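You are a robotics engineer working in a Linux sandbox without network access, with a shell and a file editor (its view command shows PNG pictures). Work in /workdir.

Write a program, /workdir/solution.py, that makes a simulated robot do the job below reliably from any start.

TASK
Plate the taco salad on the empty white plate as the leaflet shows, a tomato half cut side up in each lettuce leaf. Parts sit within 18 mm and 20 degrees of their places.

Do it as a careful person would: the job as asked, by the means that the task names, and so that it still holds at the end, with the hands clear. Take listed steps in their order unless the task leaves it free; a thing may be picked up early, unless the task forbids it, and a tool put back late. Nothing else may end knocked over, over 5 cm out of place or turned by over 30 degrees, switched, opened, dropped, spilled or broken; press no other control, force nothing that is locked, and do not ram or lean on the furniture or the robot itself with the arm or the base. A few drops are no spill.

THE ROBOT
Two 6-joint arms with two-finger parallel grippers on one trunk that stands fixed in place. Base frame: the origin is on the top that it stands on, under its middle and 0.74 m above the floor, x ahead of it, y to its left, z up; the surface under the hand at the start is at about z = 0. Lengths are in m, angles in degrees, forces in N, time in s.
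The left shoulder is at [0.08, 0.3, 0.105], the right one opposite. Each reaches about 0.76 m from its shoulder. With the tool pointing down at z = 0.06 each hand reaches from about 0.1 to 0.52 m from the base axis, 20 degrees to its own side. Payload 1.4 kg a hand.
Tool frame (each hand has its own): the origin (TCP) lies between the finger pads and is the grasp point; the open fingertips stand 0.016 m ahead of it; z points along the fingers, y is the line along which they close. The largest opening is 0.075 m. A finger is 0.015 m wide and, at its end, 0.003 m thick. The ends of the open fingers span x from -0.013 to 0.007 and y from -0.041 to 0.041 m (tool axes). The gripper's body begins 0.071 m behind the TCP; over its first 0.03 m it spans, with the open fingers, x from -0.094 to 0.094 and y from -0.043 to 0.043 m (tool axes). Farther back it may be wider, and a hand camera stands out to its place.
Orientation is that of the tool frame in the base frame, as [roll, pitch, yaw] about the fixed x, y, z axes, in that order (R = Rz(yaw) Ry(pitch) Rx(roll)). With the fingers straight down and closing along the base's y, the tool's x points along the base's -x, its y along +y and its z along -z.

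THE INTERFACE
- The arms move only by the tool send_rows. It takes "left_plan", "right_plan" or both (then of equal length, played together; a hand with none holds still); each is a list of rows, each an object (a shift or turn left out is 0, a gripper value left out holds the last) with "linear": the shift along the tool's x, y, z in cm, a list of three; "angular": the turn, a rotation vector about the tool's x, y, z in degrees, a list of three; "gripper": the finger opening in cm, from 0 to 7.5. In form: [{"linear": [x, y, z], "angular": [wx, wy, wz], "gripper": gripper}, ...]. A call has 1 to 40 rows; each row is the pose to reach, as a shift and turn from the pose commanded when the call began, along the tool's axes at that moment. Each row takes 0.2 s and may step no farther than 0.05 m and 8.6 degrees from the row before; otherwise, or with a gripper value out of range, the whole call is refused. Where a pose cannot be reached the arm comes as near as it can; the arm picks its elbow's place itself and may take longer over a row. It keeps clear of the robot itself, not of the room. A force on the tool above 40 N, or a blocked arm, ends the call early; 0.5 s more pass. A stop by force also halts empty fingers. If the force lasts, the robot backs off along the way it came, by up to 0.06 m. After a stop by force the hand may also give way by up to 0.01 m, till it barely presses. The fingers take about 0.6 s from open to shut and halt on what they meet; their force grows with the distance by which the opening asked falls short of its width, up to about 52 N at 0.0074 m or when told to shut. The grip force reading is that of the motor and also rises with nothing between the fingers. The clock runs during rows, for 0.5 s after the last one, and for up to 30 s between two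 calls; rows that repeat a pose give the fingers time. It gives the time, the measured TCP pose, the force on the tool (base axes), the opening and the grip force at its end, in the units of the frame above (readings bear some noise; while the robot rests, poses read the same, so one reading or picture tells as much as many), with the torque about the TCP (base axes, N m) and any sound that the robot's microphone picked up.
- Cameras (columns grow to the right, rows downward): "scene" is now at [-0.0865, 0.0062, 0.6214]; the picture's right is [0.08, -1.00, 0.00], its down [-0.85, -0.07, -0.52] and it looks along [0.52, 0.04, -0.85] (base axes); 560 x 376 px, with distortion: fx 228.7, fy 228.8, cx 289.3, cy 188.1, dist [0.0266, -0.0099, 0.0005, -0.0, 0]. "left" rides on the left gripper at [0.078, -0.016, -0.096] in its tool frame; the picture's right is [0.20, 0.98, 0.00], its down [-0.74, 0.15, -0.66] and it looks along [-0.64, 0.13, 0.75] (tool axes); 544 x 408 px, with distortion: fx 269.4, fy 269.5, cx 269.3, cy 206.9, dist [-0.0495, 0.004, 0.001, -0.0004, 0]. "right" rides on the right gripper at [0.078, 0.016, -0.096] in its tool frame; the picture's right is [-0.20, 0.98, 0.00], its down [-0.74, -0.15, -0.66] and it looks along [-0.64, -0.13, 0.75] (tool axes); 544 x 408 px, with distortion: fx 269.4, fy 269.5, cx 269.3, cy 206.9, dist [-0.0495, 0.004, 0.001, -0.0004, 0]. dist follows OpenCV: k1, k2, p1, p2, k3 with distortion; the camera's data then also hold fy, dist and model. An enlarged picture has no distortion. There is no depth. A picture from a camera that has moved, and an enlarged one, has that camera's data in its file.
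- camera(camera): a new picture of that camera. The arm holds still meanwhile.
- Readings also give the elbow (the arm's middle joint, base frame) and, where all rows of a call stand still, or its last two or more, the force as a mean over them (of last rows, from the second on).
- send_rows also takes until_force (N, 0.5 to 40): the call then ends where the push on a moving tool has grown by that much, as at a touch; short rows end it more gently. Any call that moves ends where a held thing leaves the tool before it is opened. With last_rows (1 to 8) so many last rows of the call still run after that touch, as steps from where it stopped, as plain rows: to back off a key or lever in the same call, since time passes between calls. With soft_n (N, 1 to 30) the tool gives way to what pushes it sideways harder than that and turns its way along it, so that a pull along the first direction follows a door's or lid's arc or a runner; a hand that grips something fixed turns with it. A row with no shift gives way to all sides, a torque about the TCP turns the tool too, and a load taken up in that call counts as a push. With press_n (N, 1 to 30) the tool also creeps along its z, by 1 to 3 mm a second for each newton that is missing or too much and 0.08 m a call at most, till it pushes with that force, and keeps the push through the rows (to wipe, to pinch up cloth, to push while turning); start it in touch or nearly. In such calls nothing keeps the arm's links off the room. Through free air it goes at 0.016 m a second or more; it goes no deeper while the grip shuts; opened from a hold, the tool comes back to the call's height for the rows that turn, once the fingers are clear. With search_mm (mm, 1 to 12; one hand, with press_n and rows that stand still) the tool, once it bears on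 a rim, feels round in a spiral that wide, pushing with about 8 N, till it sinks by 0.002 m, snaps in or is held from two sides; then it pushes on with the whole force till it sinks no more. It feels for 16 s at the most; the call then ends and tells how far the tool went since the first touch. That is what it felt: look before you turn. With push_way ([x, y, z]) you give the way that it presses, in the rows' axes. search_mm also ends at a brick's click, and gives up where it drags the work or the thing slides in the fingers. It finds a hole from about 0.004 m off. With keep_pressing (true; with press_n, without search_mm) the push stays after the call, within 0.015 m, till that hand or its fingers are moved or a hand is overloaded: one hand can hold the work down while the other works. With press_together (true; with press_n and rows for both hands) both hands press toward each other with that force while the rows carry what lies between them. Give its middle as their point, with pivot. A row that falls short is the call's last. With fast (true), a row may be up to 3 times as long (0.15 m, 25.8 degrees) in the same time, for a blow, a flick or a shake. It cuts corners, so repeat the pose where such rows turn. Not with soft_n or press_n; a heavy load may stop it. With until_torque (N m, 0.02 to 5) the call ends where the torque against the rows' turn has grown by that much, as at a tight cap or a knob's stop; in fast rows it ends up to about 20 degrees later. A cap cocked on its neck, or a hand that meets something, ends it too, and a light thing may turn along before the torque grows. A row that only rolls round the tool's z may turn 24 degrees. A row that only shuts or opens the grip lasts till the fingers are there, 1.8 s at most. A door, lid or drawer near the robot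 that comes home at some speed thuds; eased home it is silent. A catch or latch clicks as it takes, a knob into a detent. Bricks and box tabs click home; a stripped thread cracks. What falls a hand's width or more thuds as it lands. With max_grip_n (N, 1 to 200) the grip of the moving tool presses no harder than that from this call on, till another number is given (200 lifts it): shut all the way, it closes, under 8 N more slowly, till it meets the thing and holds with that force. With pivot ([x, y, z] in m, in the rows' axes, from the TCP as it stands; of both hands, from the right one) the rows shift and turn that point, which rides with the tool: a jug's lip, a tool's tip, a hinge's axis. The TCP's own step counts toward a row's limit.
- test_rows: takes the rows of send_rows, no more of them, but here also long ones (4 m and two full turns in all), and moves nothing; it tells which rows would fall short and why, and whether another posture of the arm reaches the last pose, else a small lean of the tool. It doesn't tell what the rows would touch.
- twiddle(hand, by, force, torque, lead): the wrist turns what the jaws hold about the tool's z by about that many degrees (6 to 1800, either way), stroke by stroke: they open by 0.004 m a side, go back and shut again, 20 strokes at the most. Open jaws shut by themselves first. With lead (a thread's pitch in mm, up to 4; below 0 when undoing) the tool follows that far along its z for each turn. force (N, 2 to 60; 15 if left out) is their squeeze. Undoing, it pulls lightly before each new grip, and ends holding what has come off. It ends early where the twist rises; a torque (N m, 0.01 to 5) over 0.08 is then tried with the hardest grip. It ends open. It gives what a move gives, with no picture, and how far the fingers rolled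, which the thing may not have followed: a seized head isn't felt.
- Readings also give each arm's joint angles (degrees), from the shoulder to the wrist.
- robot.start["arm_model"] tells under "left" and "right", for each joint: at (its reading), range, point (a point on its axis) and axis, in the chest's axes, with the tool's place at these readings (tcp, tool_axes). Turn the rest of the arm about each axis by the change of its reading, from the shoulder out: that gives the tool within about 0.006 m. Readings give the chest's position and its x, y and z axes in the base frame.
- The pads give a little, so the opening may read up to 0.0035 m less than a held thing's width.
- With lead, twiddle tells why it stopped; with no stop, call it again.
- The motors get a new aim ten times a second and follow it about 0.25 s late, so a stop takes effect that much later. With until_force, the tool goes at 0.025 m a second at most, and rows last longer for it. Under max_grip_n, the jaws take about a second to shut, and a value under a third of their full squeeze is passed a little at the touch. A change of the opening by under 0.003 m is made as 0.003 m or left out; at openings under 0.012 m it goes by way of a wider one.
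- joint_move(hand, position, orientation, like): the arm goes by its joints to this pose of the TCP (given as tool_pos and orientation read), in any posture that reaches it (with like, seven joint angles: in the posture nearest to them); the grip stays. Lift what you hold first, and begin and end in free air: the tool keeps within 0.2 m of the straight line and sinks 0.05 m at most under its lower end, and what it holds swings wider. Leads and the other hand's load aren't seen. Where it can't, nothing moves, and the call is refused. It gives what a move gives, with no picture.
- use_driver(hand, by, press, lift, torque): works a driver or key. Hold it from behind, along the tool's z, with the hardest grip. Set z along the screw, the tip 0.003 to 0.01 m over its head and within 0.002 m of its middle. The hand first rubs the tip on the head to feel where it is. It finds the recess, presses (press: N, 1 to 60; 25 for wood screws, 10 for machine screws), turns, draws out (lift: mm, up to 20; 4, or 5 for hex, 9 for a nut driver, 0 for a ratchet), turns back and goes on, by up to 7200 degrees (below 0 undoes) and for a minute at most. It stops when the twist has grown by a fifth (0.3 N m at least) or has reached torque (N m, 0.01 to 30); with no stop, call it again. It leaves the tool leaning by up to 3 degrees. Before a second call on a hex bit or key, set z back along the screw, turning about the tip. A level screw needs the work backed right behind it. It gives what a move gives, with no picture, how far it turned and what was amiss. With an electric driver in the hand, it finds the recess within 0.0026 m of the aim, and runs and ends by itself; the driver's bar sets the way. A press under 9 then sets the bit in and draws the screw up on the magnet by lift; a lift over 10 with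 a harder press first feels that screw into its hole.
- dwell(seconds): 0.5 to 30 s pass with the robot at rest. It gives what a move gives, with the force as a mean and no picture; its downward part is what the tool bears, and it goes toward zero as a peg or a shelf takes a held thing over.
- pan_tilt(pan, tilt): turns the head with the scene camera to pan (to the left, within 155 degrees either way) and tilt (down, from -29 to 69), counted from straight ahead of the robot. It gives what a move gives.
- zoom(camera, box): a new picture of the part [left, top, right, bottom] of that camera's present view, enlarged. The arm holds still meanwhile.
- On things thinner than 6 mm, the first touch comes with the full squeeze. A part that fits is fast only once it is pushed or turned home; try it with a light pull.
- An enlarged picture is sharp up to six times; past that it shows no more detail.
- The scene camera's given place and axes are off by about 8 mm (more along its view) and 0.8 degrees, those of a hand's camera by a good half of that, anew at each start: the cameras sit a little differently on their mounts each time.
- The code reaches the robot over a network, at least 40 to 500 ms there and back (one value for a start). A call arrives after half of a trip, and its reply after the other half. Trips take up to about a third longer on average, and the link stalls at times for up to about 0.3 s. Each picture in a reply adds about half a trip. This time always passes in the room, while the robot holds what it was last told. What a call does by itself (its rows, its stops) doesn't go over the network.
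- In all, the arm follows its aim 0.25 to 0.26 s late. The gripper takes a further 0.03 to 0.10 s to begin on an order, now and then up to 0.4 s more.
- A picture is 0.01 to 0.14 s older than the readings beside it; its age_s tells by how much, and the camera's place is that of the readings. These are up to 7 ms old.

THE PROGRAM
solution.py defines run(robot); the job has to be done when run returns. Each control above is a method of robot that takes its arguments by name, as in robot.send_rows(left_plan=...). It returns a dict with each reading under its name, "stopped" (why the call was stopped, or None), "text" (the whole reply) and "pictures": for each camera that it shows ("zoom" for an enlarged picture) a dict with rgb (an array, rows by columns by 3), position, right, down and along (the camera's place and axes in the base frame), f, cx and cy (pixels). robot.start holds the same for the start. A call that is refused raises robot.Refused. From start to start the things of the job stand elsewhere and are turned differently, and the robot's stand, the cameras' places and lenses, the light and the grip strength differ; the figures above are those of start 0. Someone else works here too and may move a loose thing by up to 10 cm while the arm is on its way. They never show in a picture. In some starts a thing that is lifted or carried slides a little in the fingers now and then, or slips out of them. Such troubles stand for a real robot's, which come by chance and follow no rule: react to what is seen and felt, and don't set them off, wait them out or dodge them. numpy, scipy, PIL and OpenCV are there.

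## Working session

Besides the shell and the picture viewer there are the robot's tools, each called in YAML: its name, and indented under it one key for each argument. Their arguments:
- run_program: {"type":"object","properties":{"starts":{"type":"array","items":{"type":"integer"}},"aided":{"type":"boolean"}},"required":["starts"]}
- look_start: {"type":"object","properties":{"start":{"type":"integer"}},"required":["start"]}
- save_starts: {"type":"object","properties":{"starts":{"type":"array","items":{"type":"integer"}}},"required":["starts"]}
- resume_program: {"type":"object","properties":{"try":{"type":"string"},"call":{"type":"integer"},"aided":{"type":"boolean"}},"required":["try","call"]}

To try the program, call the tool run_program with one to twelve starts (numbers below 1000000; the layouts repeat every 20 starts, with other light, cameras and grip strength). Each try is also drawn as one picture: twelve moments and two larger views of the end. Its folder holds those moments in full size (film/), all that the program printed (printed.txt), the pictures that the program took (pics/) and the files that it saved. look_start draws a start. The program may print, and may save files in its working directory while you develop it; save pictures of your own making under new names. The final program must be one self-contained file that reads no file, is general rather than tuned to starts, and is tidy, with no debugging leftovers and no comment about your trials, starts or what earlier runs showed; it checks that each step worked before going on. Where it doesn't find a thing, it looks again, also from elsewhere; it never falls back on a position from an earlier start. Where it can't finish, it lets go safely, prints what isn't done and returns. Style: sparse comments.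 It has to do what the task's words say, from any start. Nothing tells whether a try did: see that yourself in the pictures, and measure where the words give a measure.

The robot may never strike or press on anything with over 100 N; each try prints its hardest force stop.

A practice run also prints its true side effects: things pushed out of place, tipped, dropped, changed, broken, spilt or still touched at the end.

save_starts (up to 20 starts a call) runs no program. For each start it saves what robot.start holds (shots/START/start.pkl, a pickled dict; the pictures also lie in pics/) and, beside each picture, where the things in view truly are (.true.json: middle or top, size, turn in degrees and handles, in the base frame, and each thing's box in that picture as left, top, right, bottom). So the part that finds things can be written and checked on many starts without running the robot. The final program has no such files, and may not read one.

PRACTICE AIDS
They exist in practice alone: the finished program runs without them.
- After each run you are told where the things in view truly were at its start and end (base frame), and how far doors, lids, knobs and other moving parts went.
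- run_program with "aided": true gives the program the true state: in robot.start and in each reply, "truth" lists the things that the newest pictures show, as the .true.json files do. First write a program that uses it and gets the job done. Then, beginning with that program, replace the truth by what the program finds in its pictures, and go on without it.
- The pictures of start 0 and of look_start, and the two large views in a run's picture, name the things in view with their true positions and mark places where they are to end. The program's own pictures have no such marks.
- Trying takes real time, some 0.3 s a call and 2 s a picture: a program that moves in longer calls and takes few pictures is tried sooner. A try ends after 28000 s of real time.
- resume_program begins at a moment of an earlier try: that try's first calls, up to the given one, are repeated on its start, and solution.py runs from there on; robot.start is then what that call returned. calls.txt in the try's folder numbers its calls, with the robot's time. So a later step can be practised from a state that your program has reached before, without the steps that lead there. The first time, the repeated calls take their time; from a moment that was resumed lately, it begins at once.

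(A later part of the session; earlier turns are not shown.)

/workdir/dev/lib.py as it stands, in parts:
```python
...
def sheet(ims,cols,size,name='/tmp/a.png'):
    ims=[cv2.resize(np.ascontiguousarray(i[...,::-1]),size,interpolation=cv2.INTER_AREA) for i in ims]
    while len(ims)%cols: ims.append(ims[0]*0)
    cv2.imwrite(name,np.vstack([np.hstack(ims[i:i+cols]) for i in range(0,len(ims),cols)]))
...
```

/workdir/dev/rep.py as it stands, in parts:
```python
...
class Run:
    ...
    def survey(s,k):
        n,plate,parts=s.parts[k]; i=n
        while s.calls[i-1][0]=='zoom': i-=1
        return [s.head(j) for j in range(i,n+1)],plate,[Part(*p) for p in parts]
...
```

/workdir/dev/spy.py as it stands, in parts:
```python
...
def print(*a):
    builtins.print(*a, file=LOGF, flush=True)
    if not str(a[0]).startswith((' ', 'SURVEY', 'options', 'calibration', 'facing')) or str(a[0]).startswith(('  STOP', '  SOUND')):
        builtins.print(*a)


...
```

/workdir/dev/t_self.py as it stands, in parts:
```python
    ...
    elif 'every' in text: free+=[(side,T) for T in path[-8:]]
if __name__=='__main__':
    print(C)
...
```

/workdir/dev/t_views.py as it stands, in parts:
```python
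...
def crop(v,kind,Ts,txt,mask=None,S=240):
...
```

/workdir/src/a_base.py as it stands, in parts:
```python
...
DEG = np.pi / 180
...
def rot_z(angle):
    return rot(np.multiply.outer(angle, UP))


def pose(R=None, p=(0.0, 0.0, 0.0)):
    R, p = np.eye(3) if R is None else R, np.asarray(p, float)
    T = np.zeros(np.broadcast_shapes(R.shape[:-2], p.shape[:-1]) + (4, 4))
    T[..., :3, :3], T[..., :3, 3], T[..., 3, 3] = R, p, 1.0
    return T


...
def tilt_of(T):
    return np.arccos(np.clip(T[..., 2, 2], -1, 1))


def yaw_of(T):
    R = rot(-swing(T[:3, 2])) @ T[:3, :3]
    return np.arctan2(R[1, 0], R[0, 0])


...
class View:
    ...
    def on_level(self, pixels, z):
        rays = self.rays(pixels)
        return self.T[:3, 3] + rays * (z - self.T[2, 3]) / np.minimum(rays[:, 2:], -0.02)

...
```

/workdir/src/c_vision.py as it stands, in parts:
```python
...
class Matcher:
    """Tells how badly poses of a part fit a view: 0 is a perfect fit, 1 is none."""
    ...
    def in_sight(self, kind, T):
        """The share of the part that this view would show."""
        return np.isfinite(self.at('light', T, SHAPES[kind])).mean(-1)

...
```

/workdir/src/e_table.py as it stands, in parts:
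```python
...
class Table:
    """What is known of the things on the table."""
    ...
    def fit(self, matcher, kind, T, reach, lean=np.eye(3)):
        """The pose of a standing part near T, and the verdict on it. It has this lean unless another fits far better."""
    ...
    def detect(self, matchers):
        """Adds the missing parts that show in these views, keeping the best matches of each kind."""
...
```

View /workdir/runs/064_start2/film.png

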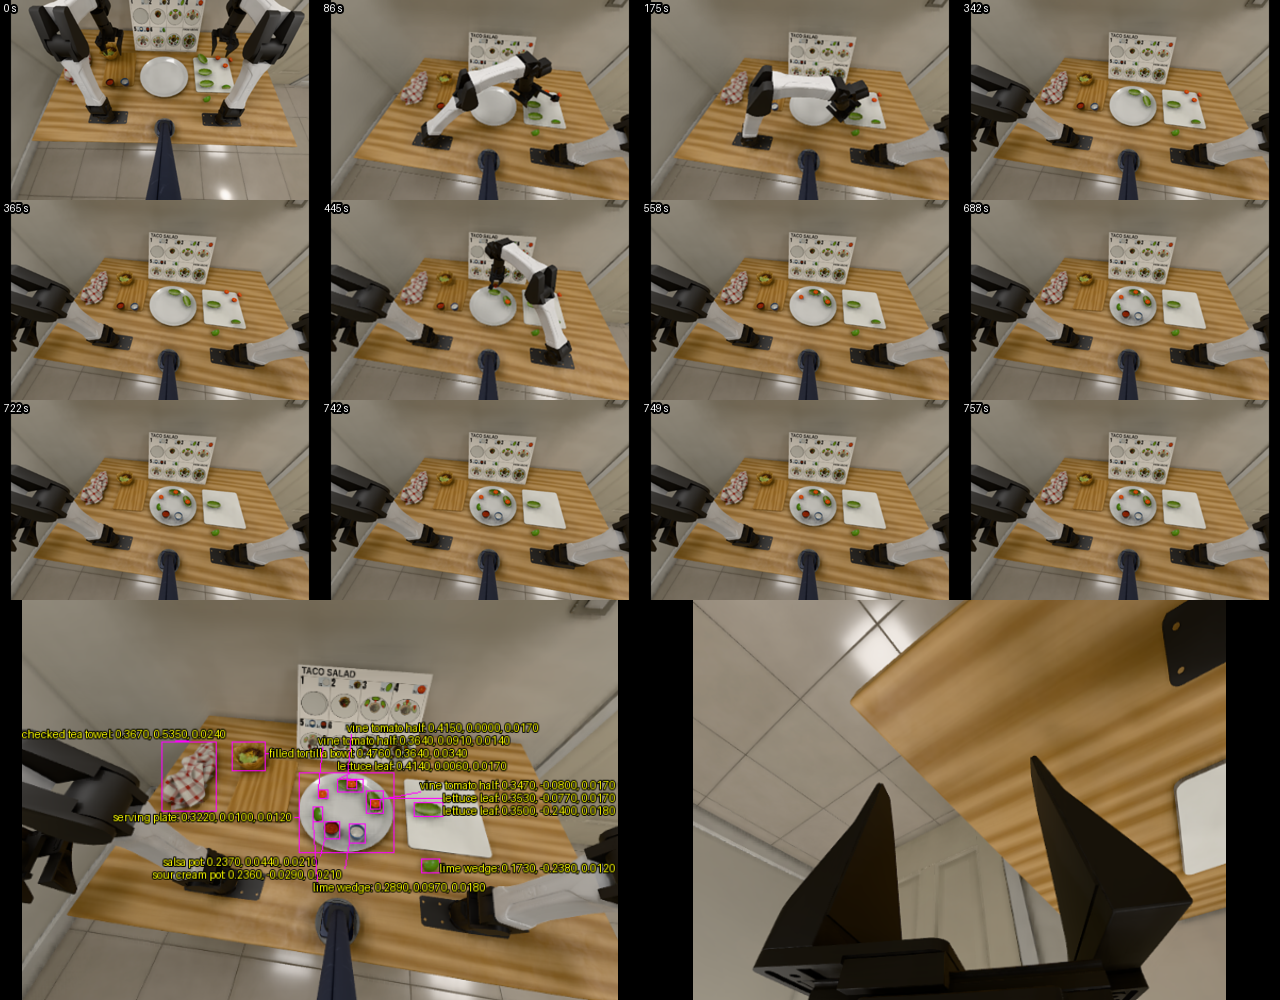

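```bash
cd /workdir/dev; cat > t_surv.py <<'E'
from rep import *
import lib
def replay(run,k=0,verb=2):
    R=Run(run); vs,plate,parts=R.survey(k)
    t=Table(None); t.plate,t.leaflet,t.facing=plate,R.leaflet,R.facing
    truth=R.calls[R.parts[k][0]-len(vs)][2].get('truth')
    ms=[]
    for v in vs[1:]:
        c=v.on_level([v.size/2],0.02)[0]; ms.append(Matcher(v,c))
    return R,t,ms,truth
if __name__=='__main__':
    R,t,ms,truth=replay(sys.argv[1]); lib.VERB=2
    t.missing=lambda:['bowl']; t.detect(ms)
    print([(p.T[:3,3]*1e3,p.doubt,yaw_of(p.T)/DEG,tilt_of(p.T)/DEG) for p in t.parts])
    b=[x for x in truth if 'bowl' in x['name']][0]; print(b)
    T=pose(rot_z(np.radians(b['yaw'])),b['centre']); ims=[]
    for M in ms:
        for TT in [T]+[p.T for p in t.parts]:
            if M.in_sight('bowl',TT)>.9:
                T2,v=t.fit(M,'bowl',TT,0.012); print(T2[:3,3]*1e3,v,M.shown,yaw_of(T2)/DEG)
                ims.append(crop(M.view,'bowl',[T2],f'{v:.2f}',M.masks['green'],400)); ims.append(crop(M.view,'bowl',[T2],f'{v:.2f}',M.masks['meat'],400))
    sheet(ims[:8],4,(400,400))
E
python t_surv.py 064_start2
```

```text
  try bowl [481.9 367.1  31.5] 0.33 0.47 0.82
  try bowl [ 416.7 -207.8   39.5] 0.46 0.97 1.0
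  try bowl [ 318.7 -219.2   39.4] 0.51 0.84 1.0
  try bowl [ 236.4 -224.1   40.1] 0.55 1.2 1.0
  try bowl [ 211.8 -336.5   39.7] 0.61 1.38 1.0
  try bowl [ 137.  -230.6   31.3] 0.43 1.68 0.43
  try bowl [ 235.1 -218.2   39.8] 0.54 1.18 1.0
  try bowl [ 212.5 -338.2   40.2] 0.61 1.35 1.0
  try bowl [ 142.6 -237.2   39.8] 0.65 1.56 1.0
  try bowl [ 234.8 -217.7   39.9] 0.54 1.17 1.0
  try bowl [ 140.1 -234.1   39.4] 0.62 1.49 0.89
[(array([ 318.7, -219.2,   39.4]), 0.8446220040687883, -24.14413070392077, 19.660953664940784)]
{'name': 'filled tortilla bowl', 'centre': [0.476, 0.364, 0.034], 'size': [0.118, 0.118, 0.054], 'yaw': 172.0, 'tilt': 0, 'foot_top_z': [0.007, 0.061]}
[ 314.8 -213.5   39.8] 0.9400457217848851 [0.4] -24.926389923197355
```

View /tmp/a.png

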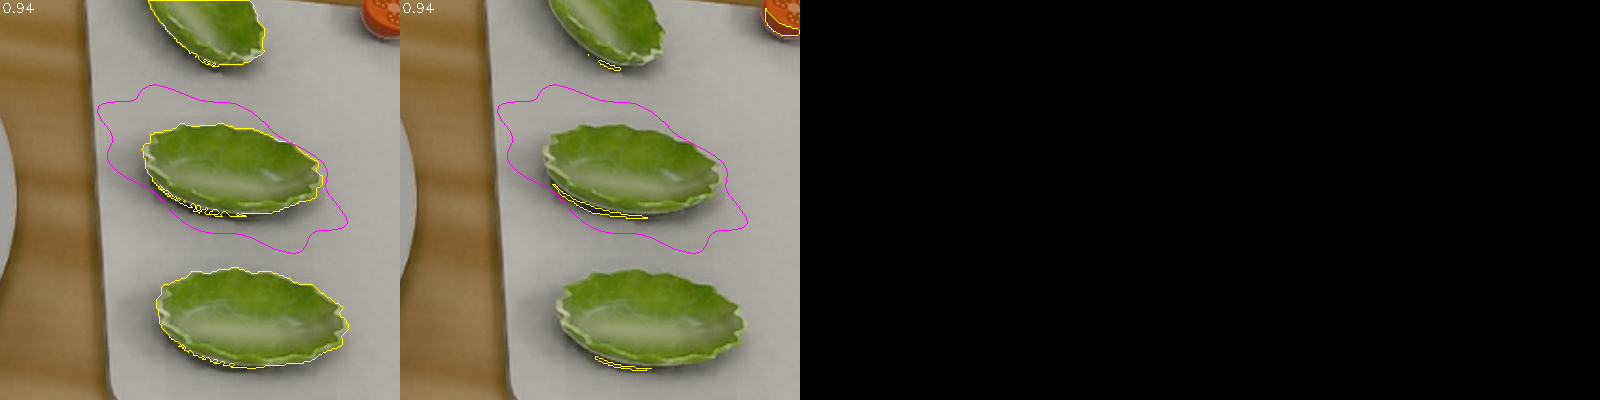

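```bash
cd /workdir; cat build.sh; wc -l src/*.py; cat src/a_base.py src/b_arm.py
```

```text
#!/bin/sh
cd /workdir
if [ "$1" = final ]; then cat src/*.py | grep -v '#D$' > solution.py; else cat src/*.py dev/spy.py > solution.py; fi
python -m py_compile solution.py
  210 src/a_base.py
  232 src/b_arm.py
  241 src/c_vision.py
  155 src/d_calib.py
  216 src/e_table.py
  207 src/f_plan.py
  386 src/g_main.py
 1647 total
"""Plates the taco salad as the leaflet shows."""
import contextlib

import cv2
import numpy as np
from scipy.ndimage import map_coordinates
from scipy.optimize import least_squares
from scipy.spatial.transform import Rotation

DEG = np.pi / 180
UP = np.array([0.0, 0.0, 1.0])
DOWN = np.diag([-1.0, 1.0, -1.0])


# ---------------------------------------------------------------- geometry

def rot(vector):
    vector = np.asarray(vector, float)
    if vector.ndim == 1:
        return cv2.Rodrigues(vector)[0]
    return Rotation.from_rotvec(vector).as_matrix()


def rotvec(matrix):
    return Rotation.from_matrix(matrix).as_rotvec()


def rot_z(angle):
    return rot(np.multiply.outer(angle, UP))


def pose(R=None, p=(0.0, 0.0, 0.0)):
    R, p = np.eye(3) if R is None else R, np.asarray(p, float)
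    T = np.zeros(np.broadcast_shapes(R.shape[:-2], p.shape[:-1]) + (4, 4))
    T[..., :3, :3], T[..., :3, 3], T[..., 3, 3] = R, p, 1.0
    return T


def inv(T):
    return np.linalg.inv(T)


def apply(T, points):
    moved = points @ T[..., :3, :3].swapaxes(-1, -2)
    return moved + (T[:3, 3] if T.ndim == 2 else T[..., None, :3, 3])


def shifted(T, by):
    return pose(p=by) @ T


def nudged(T, x):
    """T shifted by x[:3] and turned about its own origin by x[3:6], both in base axes."""
    return pose(rot(x[..., 3:6]) @ T[:3, :3], T[:3, 3] + x[..., :3])


def wrap(angle, period=2 * np.pi):
    return (angle + period / 2) % period - period / 2


def heading(angle):
    return np.stack([np.cos(angle), np.sin(angle), np.zeros_like(angle)], -1)


def swing(axis):
    """The shortest turn that takes the vertical to this axis."""
    across = np.cross(UP, axis)
    size = np.linalg.norm(across, axis=-1, keepdims=True)
    return across / np.maximum(size, 1e-9) * np.arctan2(size, axis[..., 2:])


def tilt_of(T):
    return np.arccos(np.clip(T[..., 2, 2], -1, 1))


def yaw_of(T):
    R = rot(-swing(T[:3, 2])) @ T[:3, :3]
    return np.arctan2(R[1, 0], R[0, 0])


def levelled(T):
    return pose(rot_z(yaw_of(T)), T[:3, 3])


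def turn_from(T, poses):
    return 0.0 if T is None else np.linalg.norm(rotvec(poses[..., :3, :3] @ T[:3, :3].T), axis=-1)


def gap(a, b):
    """The distance between two poses, seen from above."""
    return np.linalg.norm(a[:2, 3] - b[:2, 3])


def ring(a, z, b=None, count=48):
    t = np.linspace(0, 2 * np.pi, count, endpoint=False)
    return np.stack([a * np.cos(t), (a if b is None else b) * np.sin(t), np.full(count, z)], 1)


class View:
    """A picture with its camera's lens and pose."""

    def __init__(self, picture, white=None):
        self.rgb, self.white = picture['rgb'], white
        self.size = np.array(self.rgb.shape[1::-1])
        self.focal = np.array([picture['f'], picture.get('fy', picture['f'])])
        self.centre = np.array([picture['cx'], picture['cy']])
        self.dist = np.array(picture.get('dist', np.zeros(5)), float)
        axes = np.array([picture['right'], picture['down'], picture['along']]).T
        self.given = self.T = pose(rot(rotvec(axes)), picture['position'])
        self.blocked = np.zeros(self.rgb.shape[:2], bool)

    def flat(self, points, T=None):
        """Base-frame points on the camera's image plane at unit depth."""
        T = self.T if T is None else T
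        local = (points - T[:3, 3]) @ T[:3, :3]
        return local[..., :2] / np.maximum(local[..., 2:], 0.01)

    def project(self, points, T=None):
        xy = self.flat(points, T)
        x, y = xy[..., 0], xy[..., 1]
        r2 = np.minimum(x * x + y * y, 2.5)
        k1, k2, p1, p2, k3 = self.dist
        radial = 1 + r2 * (k1 + r2 * (k2 + r2 * k3))
        bent = np.stack([x * radial + 2 * p1 * x * y + p2 * (r2 + 2 * x * x),
                         y * radial + 2 * p2 * x * y + p1 * (r2 + 2 * y * y)], -1)
        return bent * self.focal + self.centre

    def unbend(self, pixels):
        xy = (np.asarray(pixels, float).reshape(-1, 1, 2) - self.centre) / self.focal
        return cv2.undistortPoints(xy, np.eye(3), self.dist)[:, 0]

    def rays(self, pixels):
        xy = self.unbend(pixels)
        return np.c_[xy, np.ones(len(xy))] @ self.T[:3, :3].T

    def on_level(self, pixels, z):
        rays = self.rays(pixels)
        return self.T[:3, 3] + rays * (z - self.T[2, 3]) / np.minimum(rays[:, 2:], -0.02)

    def box(self, points):
        pixels = self.project(points)
        low = np.clip(pixels.min(0), 0, self.size - 40)
        return [int(edge) for edge in (*low, *np.clip(pixels.max(0), low + 40, self.size))]

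    def cover(self, points):
        """The pixels that the convex hull of these points covers."""
        mask = np.zeros(self.rgb.shape[:2], np.uint8)
        pixels = np.clip(self.project(points), -8000, 8000).round().astype(np.int32)
        return cv2.fillConvexPoly(mask, cv2.convexHull(pixels), 1).astype(bool)


# -------------------------------------------------------------- kinematics

class Chain:
    """Forward and closed-form inverse kinematics of one arm."""

    USED = [0, 1, 3, 4, 5, 6]
    SQUARE = np.array([0, 0, 90, 90, 90, 0]) * DEG

    def __init__(self, start, side):
        model = start['arm_model'][side]
        chest = pose(np.array(start['chest axes']).T, start['chest position'])
        self.at = np.radians(model['at'])[self.USED]
        self.limits = np.radians(model['range'])[self.USED]
        self.points = apply(chest, np.array(model['point'])[self.USED])
        axes = np.array(model['axis'])[self.USED] @ chest[:3, :3].T
        self.axes = axes / np.linalg.norm(axes, axis=1, keepdims=True)
        self.tool = chest @ pose(rot(rotvec(np.array(model['tool_axes']).T)), model['tcp'])

        links = self.links(self.SQUARE)
        points = np.array([apply(T, p) for T, p in zip(links, self.points)])
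        axes = np.array([T[:3, :3] @ a for T, a in zip(links, self.axes)])
        self.signs = np.sign(axes.sum(1))
        self.base = points[0] * [1, 1, 0]
        wrist = np.array([points[5, 0], points[5, 1], points[4, 2]])
        self.wrist = apply(inv(links[-1] @ self.tool), wrist)
        plane = [complex(p[0] - self.base[0], p[2]) for p in (*points[1:4], wrist)]
        self.shoulder, (self.upper, self.fore, self.last) = plane[0], np.diff(plane)

    def links(self, q):
        T, result = np.eye(4), []
        for R, p in zip(rot(self.axes * (q - self.at)[:, None]), self.points):
            T = T @ pose(R, p - R @ p)
            result.append(T)
        return result

    def forward(self, q):
        return self.links(q)[-1] @ self.tool

    def azimuth(self, T):
        w = T[..., :3, :3] @ self.wrist + T[..., :3, 3] - self.base
        return np.arctan2(w[..., 1], w[..., 0])

    def inverse(self, T):
        w = T[..., :3, :3] @ self.wrist + T[..., :3, 3] - self.base
        azimuth = np.arctan2(w[..., 1], w[..., 0])
        R = rot_z(-azimuth) @ T[..., :3, :3] @ DOWN
        pitch = np.arctan2(R[..., 0, 2], R[..., 2, 2])
        sway = -np.arcsin(np.clip(R[..., 1, 2], -1, 1))
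        roll = np.arctan2(R[..., 1, 0], R[..., 1, 1])
        span = np.hypot(w[..., 0], w[..., 1]) + 1j * w[..., 2] - self.last * np.exp(-1j * pitch) - self.shoulder
        a, b = abs(self.upper), abs(self.fore)
        bend = np.arccos(np.clip((abs(span) ** 2 - a * a - b * b) / (2 * a * b), -1, 1))
        lift = np.angle(self.upper * (a + b * np.exp(-1j * bend)) / span)
        elbow = bend - np.angle(self.upper / self.fore)
        turns = np.stack([azimuth, lift, elbow, pitch - lift - elbow, sway, roll], -1)
        return self.SQUARE + self.signs * turns

    def margin(self, q):
        return np.minimum(q - self.limits[:, 0], self.limits[:, 1] - q).min(-1)


# -------------------------------------------------------------------- arms

class Trouble(Exception):
    pass


def finger_points(opening, side):
    sections = [(0.016, -0.008, 0.006, 0.003), (0.006, -0.014, 0.007, 0.0042), (-0.004, -0.02, 0.007, 0.0054),
                (-0.016, -0.027, 0.008, 0.007), (-0.026, -0.033, 0.009, 0.0105), (-0.036, -0.039, 0.01, 0.014),
                (-0.047, -0.045, 0.011, 0.018), (-0.06, -0.052, 0.014, 0.023)]
    return np.array([[x, side * (opening / 2 + out), z] for z, back, front, thick in sections
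                     for x, out in ((back, 0), (back, thick), ((back + front) / 2, thick), (front, thick), (front, 0))])


RAIL = np.array([[x, y, -0.071] for x in np.linspace(-0.09, 0.016, 5) for y in (-0.06, 0, 0.06)])
BODY = np.vstack([RAIL] + [[[x, y, z] for y in (-0.032, 0, 0.032)]
                           for x, z in ((0.066, -0.08), (0.1, -0.1), (-0.125, -0.15), (-0.16, -0.15))])


def rows_for(poses, shift, turn):
    """How many rows of this length each step between these poses takes."""
    steps = inv(poses[:-1]) @ poses[1:]
    return np.maximum(np.linalg.norm(steps[:, :3, 3], axis=1) / shift, turn_from(np.eye(4), steps) / turn)


class Head:
    """The scene camera."""

    def __init__(self, robot):
        self.robot, self.seat, self.white, self.view = robot, np.eye(4), None, None

    def look(self):
        self.view = View(self.robot.camera(camera='scene')['pictures']['scene'], self.white)
        self.view.T = self.view.given @ self.seat
        return self.view

    def zoom(self, points):
        view = View(self.robot.zoom(camera='scene', box=self.view.box(points))['pictures']['zoom'], self.white)
        view.T = self.view.given @ self.seat @ inv(self.view.given) @ view.given
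        return view


class Arm:
    """One arm. Poses given to it and read from it are true ones, by its calibration."""

    def __init__(self, robot, side):
        self.robot, self.side = robot, side
        self.chain = Chain(robot.start, side)
        self.outward = np.sign(self.chain.base[1])
        self.offsets, self.errors = np.zeros(6), []
        self.take(robot.start)
        self.aim = self.read
        self.lens = View(robot.start['pictures'][side])
        self.mount = self.lens.T = inv(self.read) @ self.lens.given
        self.seat, self.white = np.eye(4), None
        self.reserve = 4 * DEG
        self.parked = False

    def take(self, reply):
        R = Rotation.from_euler('xyz', reply[self.side + '_orientation'], degrees=True).as_matrix()
        self.read = pose(R, reply[self.side + '_tool_pos'])
        self.width, self.squeeze = reply[self.side + '_gripper_width'], reply[self.side + '_grasp_force']
        self.reply = reply  #D

    def true_pose(self, read, offsets):
        q = self.chain.inverse(read)
        return self.chain.forward(q + offsets) @ inv(self.chain.forward(q)) @ read

    def error_at(self, T):
        """What the calibration is off by here, going by the errors seen nearby."""
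        return sum((np.multiply.outer(np.exp(-((T[..., :2, 3] - spot) ** 2).sum(-1) / 0.2 ** 2), error)
                    for spot, error in self.errors), np.zeros(3))

    def correct(self, error):
        """Notes that the hand is this far from where it was reckoned."""
        self.errors.append((self.true_pose(self.read, self.offsets)[:2, 3], error))

    def reckon(self, read):
        T = self.true_pose(read, self.offsets)
        return shifted(T, self.error_at(T))

    @property
    def tool(self):
        return self.reckon(self.read)

    def settle(self):
        """Waits till the arm has stopped swaying."""
        for _ in range(5):
            before = self.read
            self.take(self.robot.dwell(seconds=0.5))
            if np.linalg.norm((self.read - before)[:3, 3]) < 0.0015:
                return

    def look(self, points=None):
        """A view from the hand, enlarged on these points if any are given."""
        self.settle()
        if points is None:
            picture = self.robot.camera(camera=self.side)['pictures'][self.side]
        else:
            box = self.lens.box(apply(inv(self.tool @ self.seat), points))
            picture = self.robot.zoom(camera=self.side, box=box)['pictures']['zoom']
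        view = View(picture, self.white)
        view.T = self.tool @ self.seat @ inv(self.read) @ view.given
        if self.white is not None:
            own = view.cover(apply(self.tool, RAIL))
            for side in (-1, 1):
                own |= view.cover(apply(self.tool, finger_points(self.width, side)))
            dark = (blurred(view.rgb, 0.8) / self.white).max(2) < 0.3
            view.blocked = grown(grown(own, view.focal[0] / 40) & dark, view.focal[0] / 130)
        return view

    def slack(self, T):
        """How far the wrist and the elbow, and how far all joints, stay from their limits. A straight arm sways."""
        q = self.chain.inverse(shifted(T, -self.error_at(T)))
        stretch = np.minimum(self.chain.limits[3, 1] - np.maximum(q[..., 3], q[..., 3] - self.offsets[3] - DEG),
                             (q[..., 2] - 20 * DEG) / 3) - self.reserve
        rest = np.minimum(self.chain.margin(q), self.chain.margin(q - self.offsets)) - 3 * DEG
        return stretch, np.minimum(stretch, rest)

    def leaned(self, T):
        """The poses T, leaned outward just as far as the wrist needs to reach them."""
        result = T.reshape(-1, 4, 4).copy()
        for _ in range(110):
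            short = self.slack(result)[0] < 0
            if not short.any():
                break
            axis = heading(self.chain.azimuth(result[short]) - np.pi / 2)
            result[short, :3, :3] = rot(axis * DEG / 2) @ result[short, :3, :3]
        return result.reshape(T.shape)

    def between(self, A, B):
        """Close-set poses from A to B, along a line that keeps off the arm's foot."""
        t = np.linspace(0, 1, 60)
        ends = []
        for T in (A, B):
            x, y, z = T[:3, 3] - self.chain.base
            local = pose(rot_z(-np.arctan2(y, x)) @ T[:3, :3] @ DOWN)
            ends.append(np.r_[np.arctan2(y, x), np.hypot(x, y), z, yaw_of(local), swing(local[:3, 2])])
        (a0, r0, z0), (a1, r1, z1) = ends[0][:3], ends[1][:3]
        mix = ends[0] + np.outer(t, ends[1] - ends[0])
        sweep = np.clip(abs(a1 - a0), 1e-4, 3.0)
        radius = r0 * r1 * np.sin(sweep) / (r0 * np.sin(t * sweep) + r1 * np.sin((1 - t) * sweep))
        radius = np.maximum(radius, min(r0, r1, 0.26))
        R = rot_z(mix[:, 0]) @ rot(mix[:, 4:]) @ rot_z(mix[:, 3]) @ DOWN
        return pose(R, self.chain.base + heading(mix[:, 0]) * radius[:, None] + np.outer(mix[:, 2], UP))

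    def rows(self, poses):
        return [{'linear': (T[:3, 3] * 100).tolist(), 'angular': np.degrees(rotvec(T[:3, :3])).tolist()}
                for T in inv(self.aim) @ np.array(poses)]

    def send(self, poses, grip=None, **options):
        """Plays these poses, given as the motors read them. Tells whether all were played."""
        for first in range(0, len(poses), 40):
            rows = self.rows(poses[first:first + 40])
            if grip is not None:
                rows = [dict(row, gripper=float(np.clip(grip * 100, 0, 7.5))) for row in rows]
            reply = self.robot.send_rows(**{self.side + '_plan': rows}, **options)
            self.take(reply)
            if reply['stopped'] or 'out of reach' in reply['text']:
                log('  SHORT', [line for line in reply['text'].split('\n') if 'out of reach' in line])  #D
                self.aim = self.read
                return False
            self.aim = poses[first + len(rows) - 1]
        return True

    def trace(self, goals):
        """Close-set poses through these goals, and the joints' readings at them."""
        starts = (self.reckon(self.aim), *goals)
        path = self.leaned(np.concatenate([self.between(A, B) for A, B in zip(starts, goals)]))
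        error = self.error_at(shifted(path, -self.error_at(path)))
        return path, self.chain.inverse(shifted(path, -error)) - self.offsets

    def reaches(self, *goals):
        """Whether the arm gets through these poses without meeting the robot."""
        q = self.trace(goals)[1]
        rows = self.rows([self.chain.forward(row) for row in q[np.linspace(0, len(q) - 1, 36).astype(int)]])
        return 'fall short' not in self.robot.test_rows(**{self.side + '_plan': rows})['text']

    def move(self, *goals, speed=0.2, grip=None):
        """Goes through these poses with a soft start and stop. Tells whether it got there."""
        path, q = self.trace(goals)
        elbow = np.abs(np.diff(q[:, 2])) / np.sin(q[1:, 2].clip(0.3, np.pi / 2)) / (0.8 * speed)
        along = np.r_[0, np.cumsum(np.maximum(rows_for(path, 0.2 * speed, 7.5 * DEG), elbow) + 1e-9)]
        self.parked = False
        for count in range(int(along[-1]) + 3, 2 * int(along[-1]) + 20):
            pace = np.minimum(1, np.minimum(0.4 * (np.arange(count) + 1), 0.25 * (count - np.arange(count))))
            marks = np.cumsum(pace) / pace.sum() * along[-1]
            joints = np.stack([np.interp(marks, along, joint) for joint in q.T], 1)
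            poses = np.array([self.aim] + [self.chain.forward(row) for row in joints])
            if rows_for(poses, 0.049, 8.4 * DEG).max() < 1:
                break
        return self.send(poses[1:], grip)

    def approach(self, goal, back):
        """Comes slowly onto the goal, taking out the error that shows at a stop shortly before it."""
        near = shifted(goal, back)
        if not self.move(near, speed=0.1):
            return False
        self.settle()
        miss = self.tool[:3, 3] - near[:3, 3]
        log('  miss', miss * 1e3, np.degrees(rotvec(self.tool[:3, :3] @ near[:3, :3].T)), level=2)  #D
        if turn_from(near, self.tool) > 8 * DEG:
            self.reserve += 2 * DEG
            return False
        if np.linalg.norm(miss) > 0.018 or not self.move(shifted(goal, -miss), speed=0.04):
            return False
        rest = self.tool[:3, 3] - goal[:3, 3]
        log('  at', rest * 1e3, self.reply[self.side + '_contact_force'], self.reply['stopped'], level=2)  #D
        if np.abs(rest).max() > 0.0025:
            self.move(shifted(goal, -miss - np.clip(rest, -0.004, 0.004)), speed=0.04)
            log('  miss', miss * 1e3, rest * 1e3, 'then', (self.tool[:3, 3] - goal[:3, 3]) * 1e3)  #D
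        return self.tool[2, 3] < goal[2, 3] + 0.008

    def grip(self, opening):
        self.send([self.aim], opening)

    def pinch(self, width, force):
        """Closes in the gripper's least steps till it feels a thing this wide. Longer steps overshoot and dent food."""
        if self.width > width + 0.01:
            self.grip(width + 0.0062)
        for _ in range(9):
            if self.squeeze < force and self.width > width - 0.008:
                self.grip(self.width - 0.0024)
                log('  step', self.width, self.squeeze, level=2)  #D
        return self.squeeze >= force and self.width < width + 0.004

    def folded(self, azimuth, radius=0.17):
        """A pose over the table with the hand turned sideways, so that it stands out least."""
        return pose(rot_z(azimuth - self.outward * np.pi / 2) @ DOWN,
                    self.chain.base + radius * heading(azimuth) + 0.15 * UP)
```

```bash
cd /workdir; cat src/c_vision.py
```

```text
# ------------------------------------------------------------------ shapes

def lime_skin(along, arc):
    x, turn = (v.ravel() for v in np.meshgrid(along, arc))
    radius = 0.0245 * np.sqrt(1 - (x / 0.029) ** 2)
    normals = np.stack([x * 0.64, radius * np.cos(turn), radius * np.sin(turn)], 1)
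    return np.stack([x, normals[:, 1] - 0.012, normals[:, 2] - 0.012], 1), normals / 0.024


def lime_flesh():
    side = np.array([[x, -0.012, z] for x in np.linspace(-0.016, 0.016, 5) for z in (-0.009, -0.002, 0.004)])
    ends = np.array([[x, y, z] for x in (-0.021, 0.021) for y, z in ((-0.009, -0.009), (-0.009, 0), (0, -0.009))])
    normals = [[0, -1, 0]] * len(side) + [[0, 0, -1]] * len(side) + (np.sign(ends) * [1, 0, 0]).tolist()
    return np.vstack([side, side[:, [0, 2, 1]], ends]), np.array(normals)


def patch(z, *radii):
    points = np.vstack([ring(radius, z, count=12) for radius in radii])
    return points, np.tile(UP, (len(points), 1))


def tomato_red():
    face, up = patch(0.008, 0.0135)
    skin = np.vstack([ring(np.cos(t), -np.sin(t), count=8) for t in (0.3, 0.7, 1.1)])
    return np.vstack([face, 0.008 * UP + 0.0135 * skin]), np.vstack([up, skin])


RIM = ring(0.0548 + 0.0042 * np.cos(np.arange(80) * np.pi / 5), 0.0265, count=80)
POT = np.vstack([ring(0.0225, 0.015, count=24), ring(0.0215, -0.015, count=24)])
POT_LIPS = ring(0.0221, 0.015, count=32), ring(0.0194, 0.0148, count=32)
SHAPES = {
    'bowl': np.vstack([RIM, ring(0.047, 0.0), ring(0.032, -0.027)]),
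    'leaf': np.vstack([ring(0.0424, 0.0103, 0.0231, 40), ring(0.037, -0.002, 0.0205, 24), ring(0.022, -0.0105, 0.012, 12)]),
    'tomato': np.vstack([ring(0.0153, 0.008, count=32)] + [ring(0.0146 * np.cos(t), 0.008 - 0.0164 * np.sin(t), count=20)
                                                            for t in (0.3, 0.6, 0.9, 1.2, 1.5)]),
    'sour cream': POT,
    'salsa': POT,
    'lime': np.vstack([lime_skin(np.linspace(-0.021, 0.021, 11), np.linspace(0, np.pi / 2, 8))[0],
                       [[-0.021, -0.012, -0.012], [0.021, -0.012, -0.012]]]),
}
OUTLINES = {'leaf': 'leafy', 'lime': 'leafy', 'tomato': 'ripe'}
LIPS = {'salsa': ('dark', 'ripe'), 'sour cream': ('blue', 'blue')}
MARKS = {
    'leaf': [('leafy', patch(0.002, 0.006, 0.015))],
    'lime': [('skin', lime_skin(np.linspace(-0.017, 0.017, 5), np.linspace(0.2, 1.37, 5))), ('flesh', lime_flesh())],
    'tomato': [('core', patch(0.008, 0.0015)), ('red', tomato_red())],
    'salsa': [('black', patch(0.015, 0.0212)), ('ripe', patch(0.012, 0.006, 0.014))],
    'sour cream': [('blue', patch(0.015, 0.0212)), ('white', patch(0.012, 0.006, 0.014))],
}
LIMITS = {'bowl': 0.48, 'leaf': 0.28, 'lime': 0.2, 'tomato': 0.4, 'salsa': 0.36, 'sour cream': 0.28}


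# ------------------------------------------------------------------ vision

WAYS = ring(1, 0, count=28)[:, :2].astype(np.float32)
RANDOM = np.random.default_rng(0)


def grown(mask, by):
    size = 2 * max(int(round(by)), 0) + 1
    return cv2.dilate(mask.astype(np.uint8), cv2.getStructuringElement(cv2.MORPH_ELLIPSE, (size, size))) > 0


def shrunk(mask, by):
    return ~grown(~mask, by)


def filled(mask):
    mask = mask.astype(np.uint8)
    contours = cv2.findContours(mask, cv2.RETR_EXTERNAL, cv2.CHAIN_APPROX_SIMPLE)[0]
    return cv2.drawContours(mask, contours, -1, 1, -1) > 0


def blobs(mask, least=1):
    count, labels, stats, _ = cv2.connectedComponentsWithStats(mask.astype(np.uint8))
    return [labels == i for i in range(1, count) if stats[i, cv2.CC_STAT_AREA] >= least]


def touching(mask, seeds):
    labels = cv2.connectedComponents(mask.astype(np.uint8))[1]
    return np.isin(labels, labels[seeds & mask])


def depth_inside(mask):
    return cv2.distanceTransform(mask.astype(np.uint8), cv2.DIST_L2, cv2.DIST_MASK_PRECISE)


def blurred(field, sigma):
    return cv2.GaussianBlur(field.astype(np.float32), (0, 0), max(sigma, 0.5))


def sample(field, pixels):
    flat = pixels.reshape(-1, pixels.shape[-2], 2).astype(np.float32)
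    return cv2.remap(field, flat, None, cv2.INTER_LINEAR, borderValue=np.nan).reshape(pixels.shape[:-1])


def colours(view, scale):
    """Masks of the colours that tell the things apart; scale is in pixels a metre."""
    balanced = blurred(view.rgb, 0.0003 * scale) / view.white.astype(np.float32)
    hue, sat, value = cv2.split(cv2.cvtColor(balanced, cv2.COLOR_RGB2HSV))
    hue = np.where(hue > 320, hue - 360, hue)
    green = (hue > np.where(sat > 0.55, 47, 57)) & (hue < 150) & (value > 0.1) & ~view.blocked
    green &= sat > np.interp(value, (0.3, 0.6), (0.38, 0.17))
    red = (hue < 24) & (sat > 0.55) & (value > 0.2) & ~view.blocked
    ripe = filled(touching(red | (hue < 19) & (sat > 0.24) & (value > 0.2) & ~view.blocked, red))
    pale = blurred(balanced[..., 2] / (balanced[..., 0] + 0.01), 0.0007 * scale)
    skin = green & (sat > 0.7) & (hue > 72)
    return {
        'green': green,
        'leafy': filled(green | grown(touching(ripe, grown(green, 0.003 * scale)), 0.0015 * scale)),
        'skin': skin,
        'flesh': green & ~skin,
        'red': red,
        'ripe': ripe,
        'scarlet': red & (hue > 10.5) & (sat > 0.7),
        'core': shrunk(ripe, 0.001 * scale) & (pale > np.median(pale[red] if red.any() else 1) + 0.1),
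        'blue': (hue > 190) & (hue < 250) & (sat > 0.25) & (value > 0.08),
        'dark': (balanced[..., 1] < 0.18) | ripe,
        'black': ~red & (value < 0.3),
        'meat': blurred(balanced[..., 1], 0.001 * scale) < 0.25,
        'white': (sat < 0.24) & (value > 0.3),
        'wood': (hue > 26) & (hue < 50) & (sat > 0.4),
    }


def search(cost, T, spread, rounds=18, count=160):
    """The cheapest pose near T, by drawing poses ever closer round the best ones."""
    mean, cover, spread = np.zeros(6), np.eye(6), np.array(spread)
    for _ in range(rounds):
        drawn = RANDOM.multivariate_normal(mean, cover, count, method='cholesky')
        best = drawn[np.argsort(cost(nudged(T, drawn * spread)))[:count // 8]]
        cover = 0.35 * cover + 0.65 * (best - mean).T @ (best - mean) / len(best) + 1e-8 * np.eye(6)
        mean = best.mean(0)
    return nudged(T, mean * spread)


class Matcher:
    """Tells how badly poses of a part fit a view: 0 is a perfect fit, 1 is none."""

    def __init__(self, view, near):
        self.view, self.lenient, self.tried = view, False, set()
        self.scale = view.focal[0] / max((near - view.T[:3, 3]) @ view.T[:3, 2], 0.05)
        self.masks = colours(view, self.scale)
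        red, green, blue = cv2.split(np.log(blurred(view.rgb, 0.0004 * self.scale) + 4))
        self.whole = {'tan': red - blue, 'light': red + green}
        self.hide([])

    def hide(self, parts):
        """Leaves out what these parts cover."""
        self.hidden, self.fields = self.view.blocked.copy(), {}
        for part in parts:
            self.hidden |= grown(self.view.cover(part.points), 0.001 * self.scale)

    def field(self, name):
        """The distance into a mask in metres; not a number where the view is blocked."""
        if name not in self.whole:
            mask = self.masks[name]
            signed = np.where(mask, depth_inside(mask) - 0.5, 0.5 - depth_inside(~mask)) / self.scale
            self.whole[name] = np.clip(signed, -1, 1)
        if name not in self.fields:
            self.fields[name] = np.where(self.hidden, np.nan, self.whole[name]).astype(np.float32)
        return self.fields[name]

    def at(self, name, T, points):
        return sample(self.field(name), self.view.project(apply(T, points)))

    def eye(self, T):
        return (inv(T) @ self.view.T[:, 3])[:, :3]

    def mean(self, costs, weights=1.0):
        seen = np.isfinite(costs) * weights
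        unseen = 0.3 + (0 if self.lenient else (weights - seen).sum(1))
        return ((np.nan_to_num(costs) * seen).sum(1) + 0.25 * unseen) / (seen.sum(1) + unseen)

    def in_sight(self, kind, T):
        """The share of the part that this view would show."""
        return np.isfinite(self.at('light', T, SHAPES[kind])).mean(-1)

    def verdict(self, kind, T):
        """The misfit of what can be seen, in units of the most that a true match has."""
        self.lenient = True
        misfit = self.misfit(kind, T[None])[0]
        self.lenient = False
        return misfit / LIMITS[kind]

    def misfit(self, kind, T):
        if kind == 'bowl':
            return self.bowl_misfit(T)
        off, weights = self.lip_offsets(kind, T) if kind in LIPS else self.outline_offsets(kind, T)
        total = self.mean(np.tanh(np.hypot(off, 0.0003) / 0.003) - 0.1, weights)
        for name, (points, normals) in MARKS[kind]:
            rays = self.eye(T)[:, None] - points
            facing = np.clip(3 * (rays * normals).sum(2) / np.linalg.norm(rays, axis=2) - 0.3, 0, 1)
            total += 0.25 * self.mean(0.5 - 0.5 * np.tanh(self.at(name, T, points) / 0.0007 + 0.5), facing)
        return total

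    def outline_offsets(self, kind, T):
        pixels = self.view.project(apply(T, SHAPES[kind])).astype(np.float32)
        corners = np.take_along_axis(pixels, (pixels @ WAYS.T).argmax(1)[..., None], 1)
        sides = np.roll(corners, 1, 1) - corners
        lengths = np.tile(np.linalg.norm(sides, axis=2), 3) + 1e-6
        outline = np.hstack([corners + share * sides for share in (0.1, 0.5, 0.9)])
        return sample(self.field(OUTLINES[kind]), outline), lengths / lengths.mean(1, keepdims=True)

    def lip_offsets(self, kind, T):
        """A pot's lip shows its outer edge on the far side and its inner edge on the near side."""
        outer, inner = (self.at(name, T, points) for name, points in zip(LIPS[kind], POT_LIPS))
        towards = self.eye(T)[:, :2] / np.linalg.norm(self.eye(T)[:, :2], axis=1, keepdims=True)
        return np.where(towards @ POT_LIPS[0][:, :2].T > 0.007, inner, outer), 1.0

    def bowl_misfit(self, T):
        eye = self.eye(T)[:, None]

        def open_to_view(points):
            crossing = points + (eye - points) * (0.0265 - points[:, 2:]) / (eye[..., 2:] - points[:, 2:])
            return np.clip((0.052 - np.linalg.norm(crossing[..., :2], axis=2)) / 0.004, 0, 1)

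        filling = np.vstack([ring(radius, 0.003, count=24) for radius in (0.024, 0.034, 0.041)])
        lettuce = filling[:48][filling[:48, 0] > 0.004] + 0.009 * UP
        meat = filling[filling[:, 0] < -0.008] + 0.002 * UP
        inside = lambda name, points: 0.5 + 0.5 * np.tanh(self.at(name, T, points) / 0.002)
        total = 0.3 * self.mean(np.abs(open_to_view(lettuce) - inside('green', lettuce)))
        total += 0.3 * self.mean(np.abs(open_to_view(meat) - inside('meat', meat)))
        total += 0.3 * self.mean(np.maximum(inside('meat', RIM), inside('green', RIM)))
        if self.lenient:
            total += 0.4 * np.maximum(self.mean(1 - inside('meat', meat), open_to_view(meat)) - 0.4, 0)
            shown = self.mean(open_to_view(filling) * np.maximum(inside('meat', filling), inside('green', filling)))
            self.shown = shown  #D
            total += 3 * np.maximum(0.2 - shown, 0)
        pixels = self.view.project(apply(T, RIM))
        along = np.roll(pixels, -1, 1) - np.roll(pixels, 1, 1)
        across = along[..., ::-1] * [-1, 1] * self.scale / (np.linalg.norm(along, axis=2, keepdims=True) + 1e-9)
        beside = lambda name, by: sample(self.field(name), pixels + across * by)
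        step = sum(beside('tan', -by) - beside('tan', by) for by in (0.0015, 0.004))
        ridge = 2 * beside('light', 0) - beside('light', 0.0025) - beside('light', -0.0025)
        rays = eye - RIM
        skyline = np.clip(2.5 - (rays[..., :2] * RIM[:, :2]).sum(2) / (0.011 * rays[..., 2]), 0, 1)
        total += 0.3 * self.mean(0.5 - 0.5 * np.tanh(step / 0.6), skyline)
        return total + 0.3 * self.mean(0.5 - 0.5 * np.tanh(ridge / 0.6))
```

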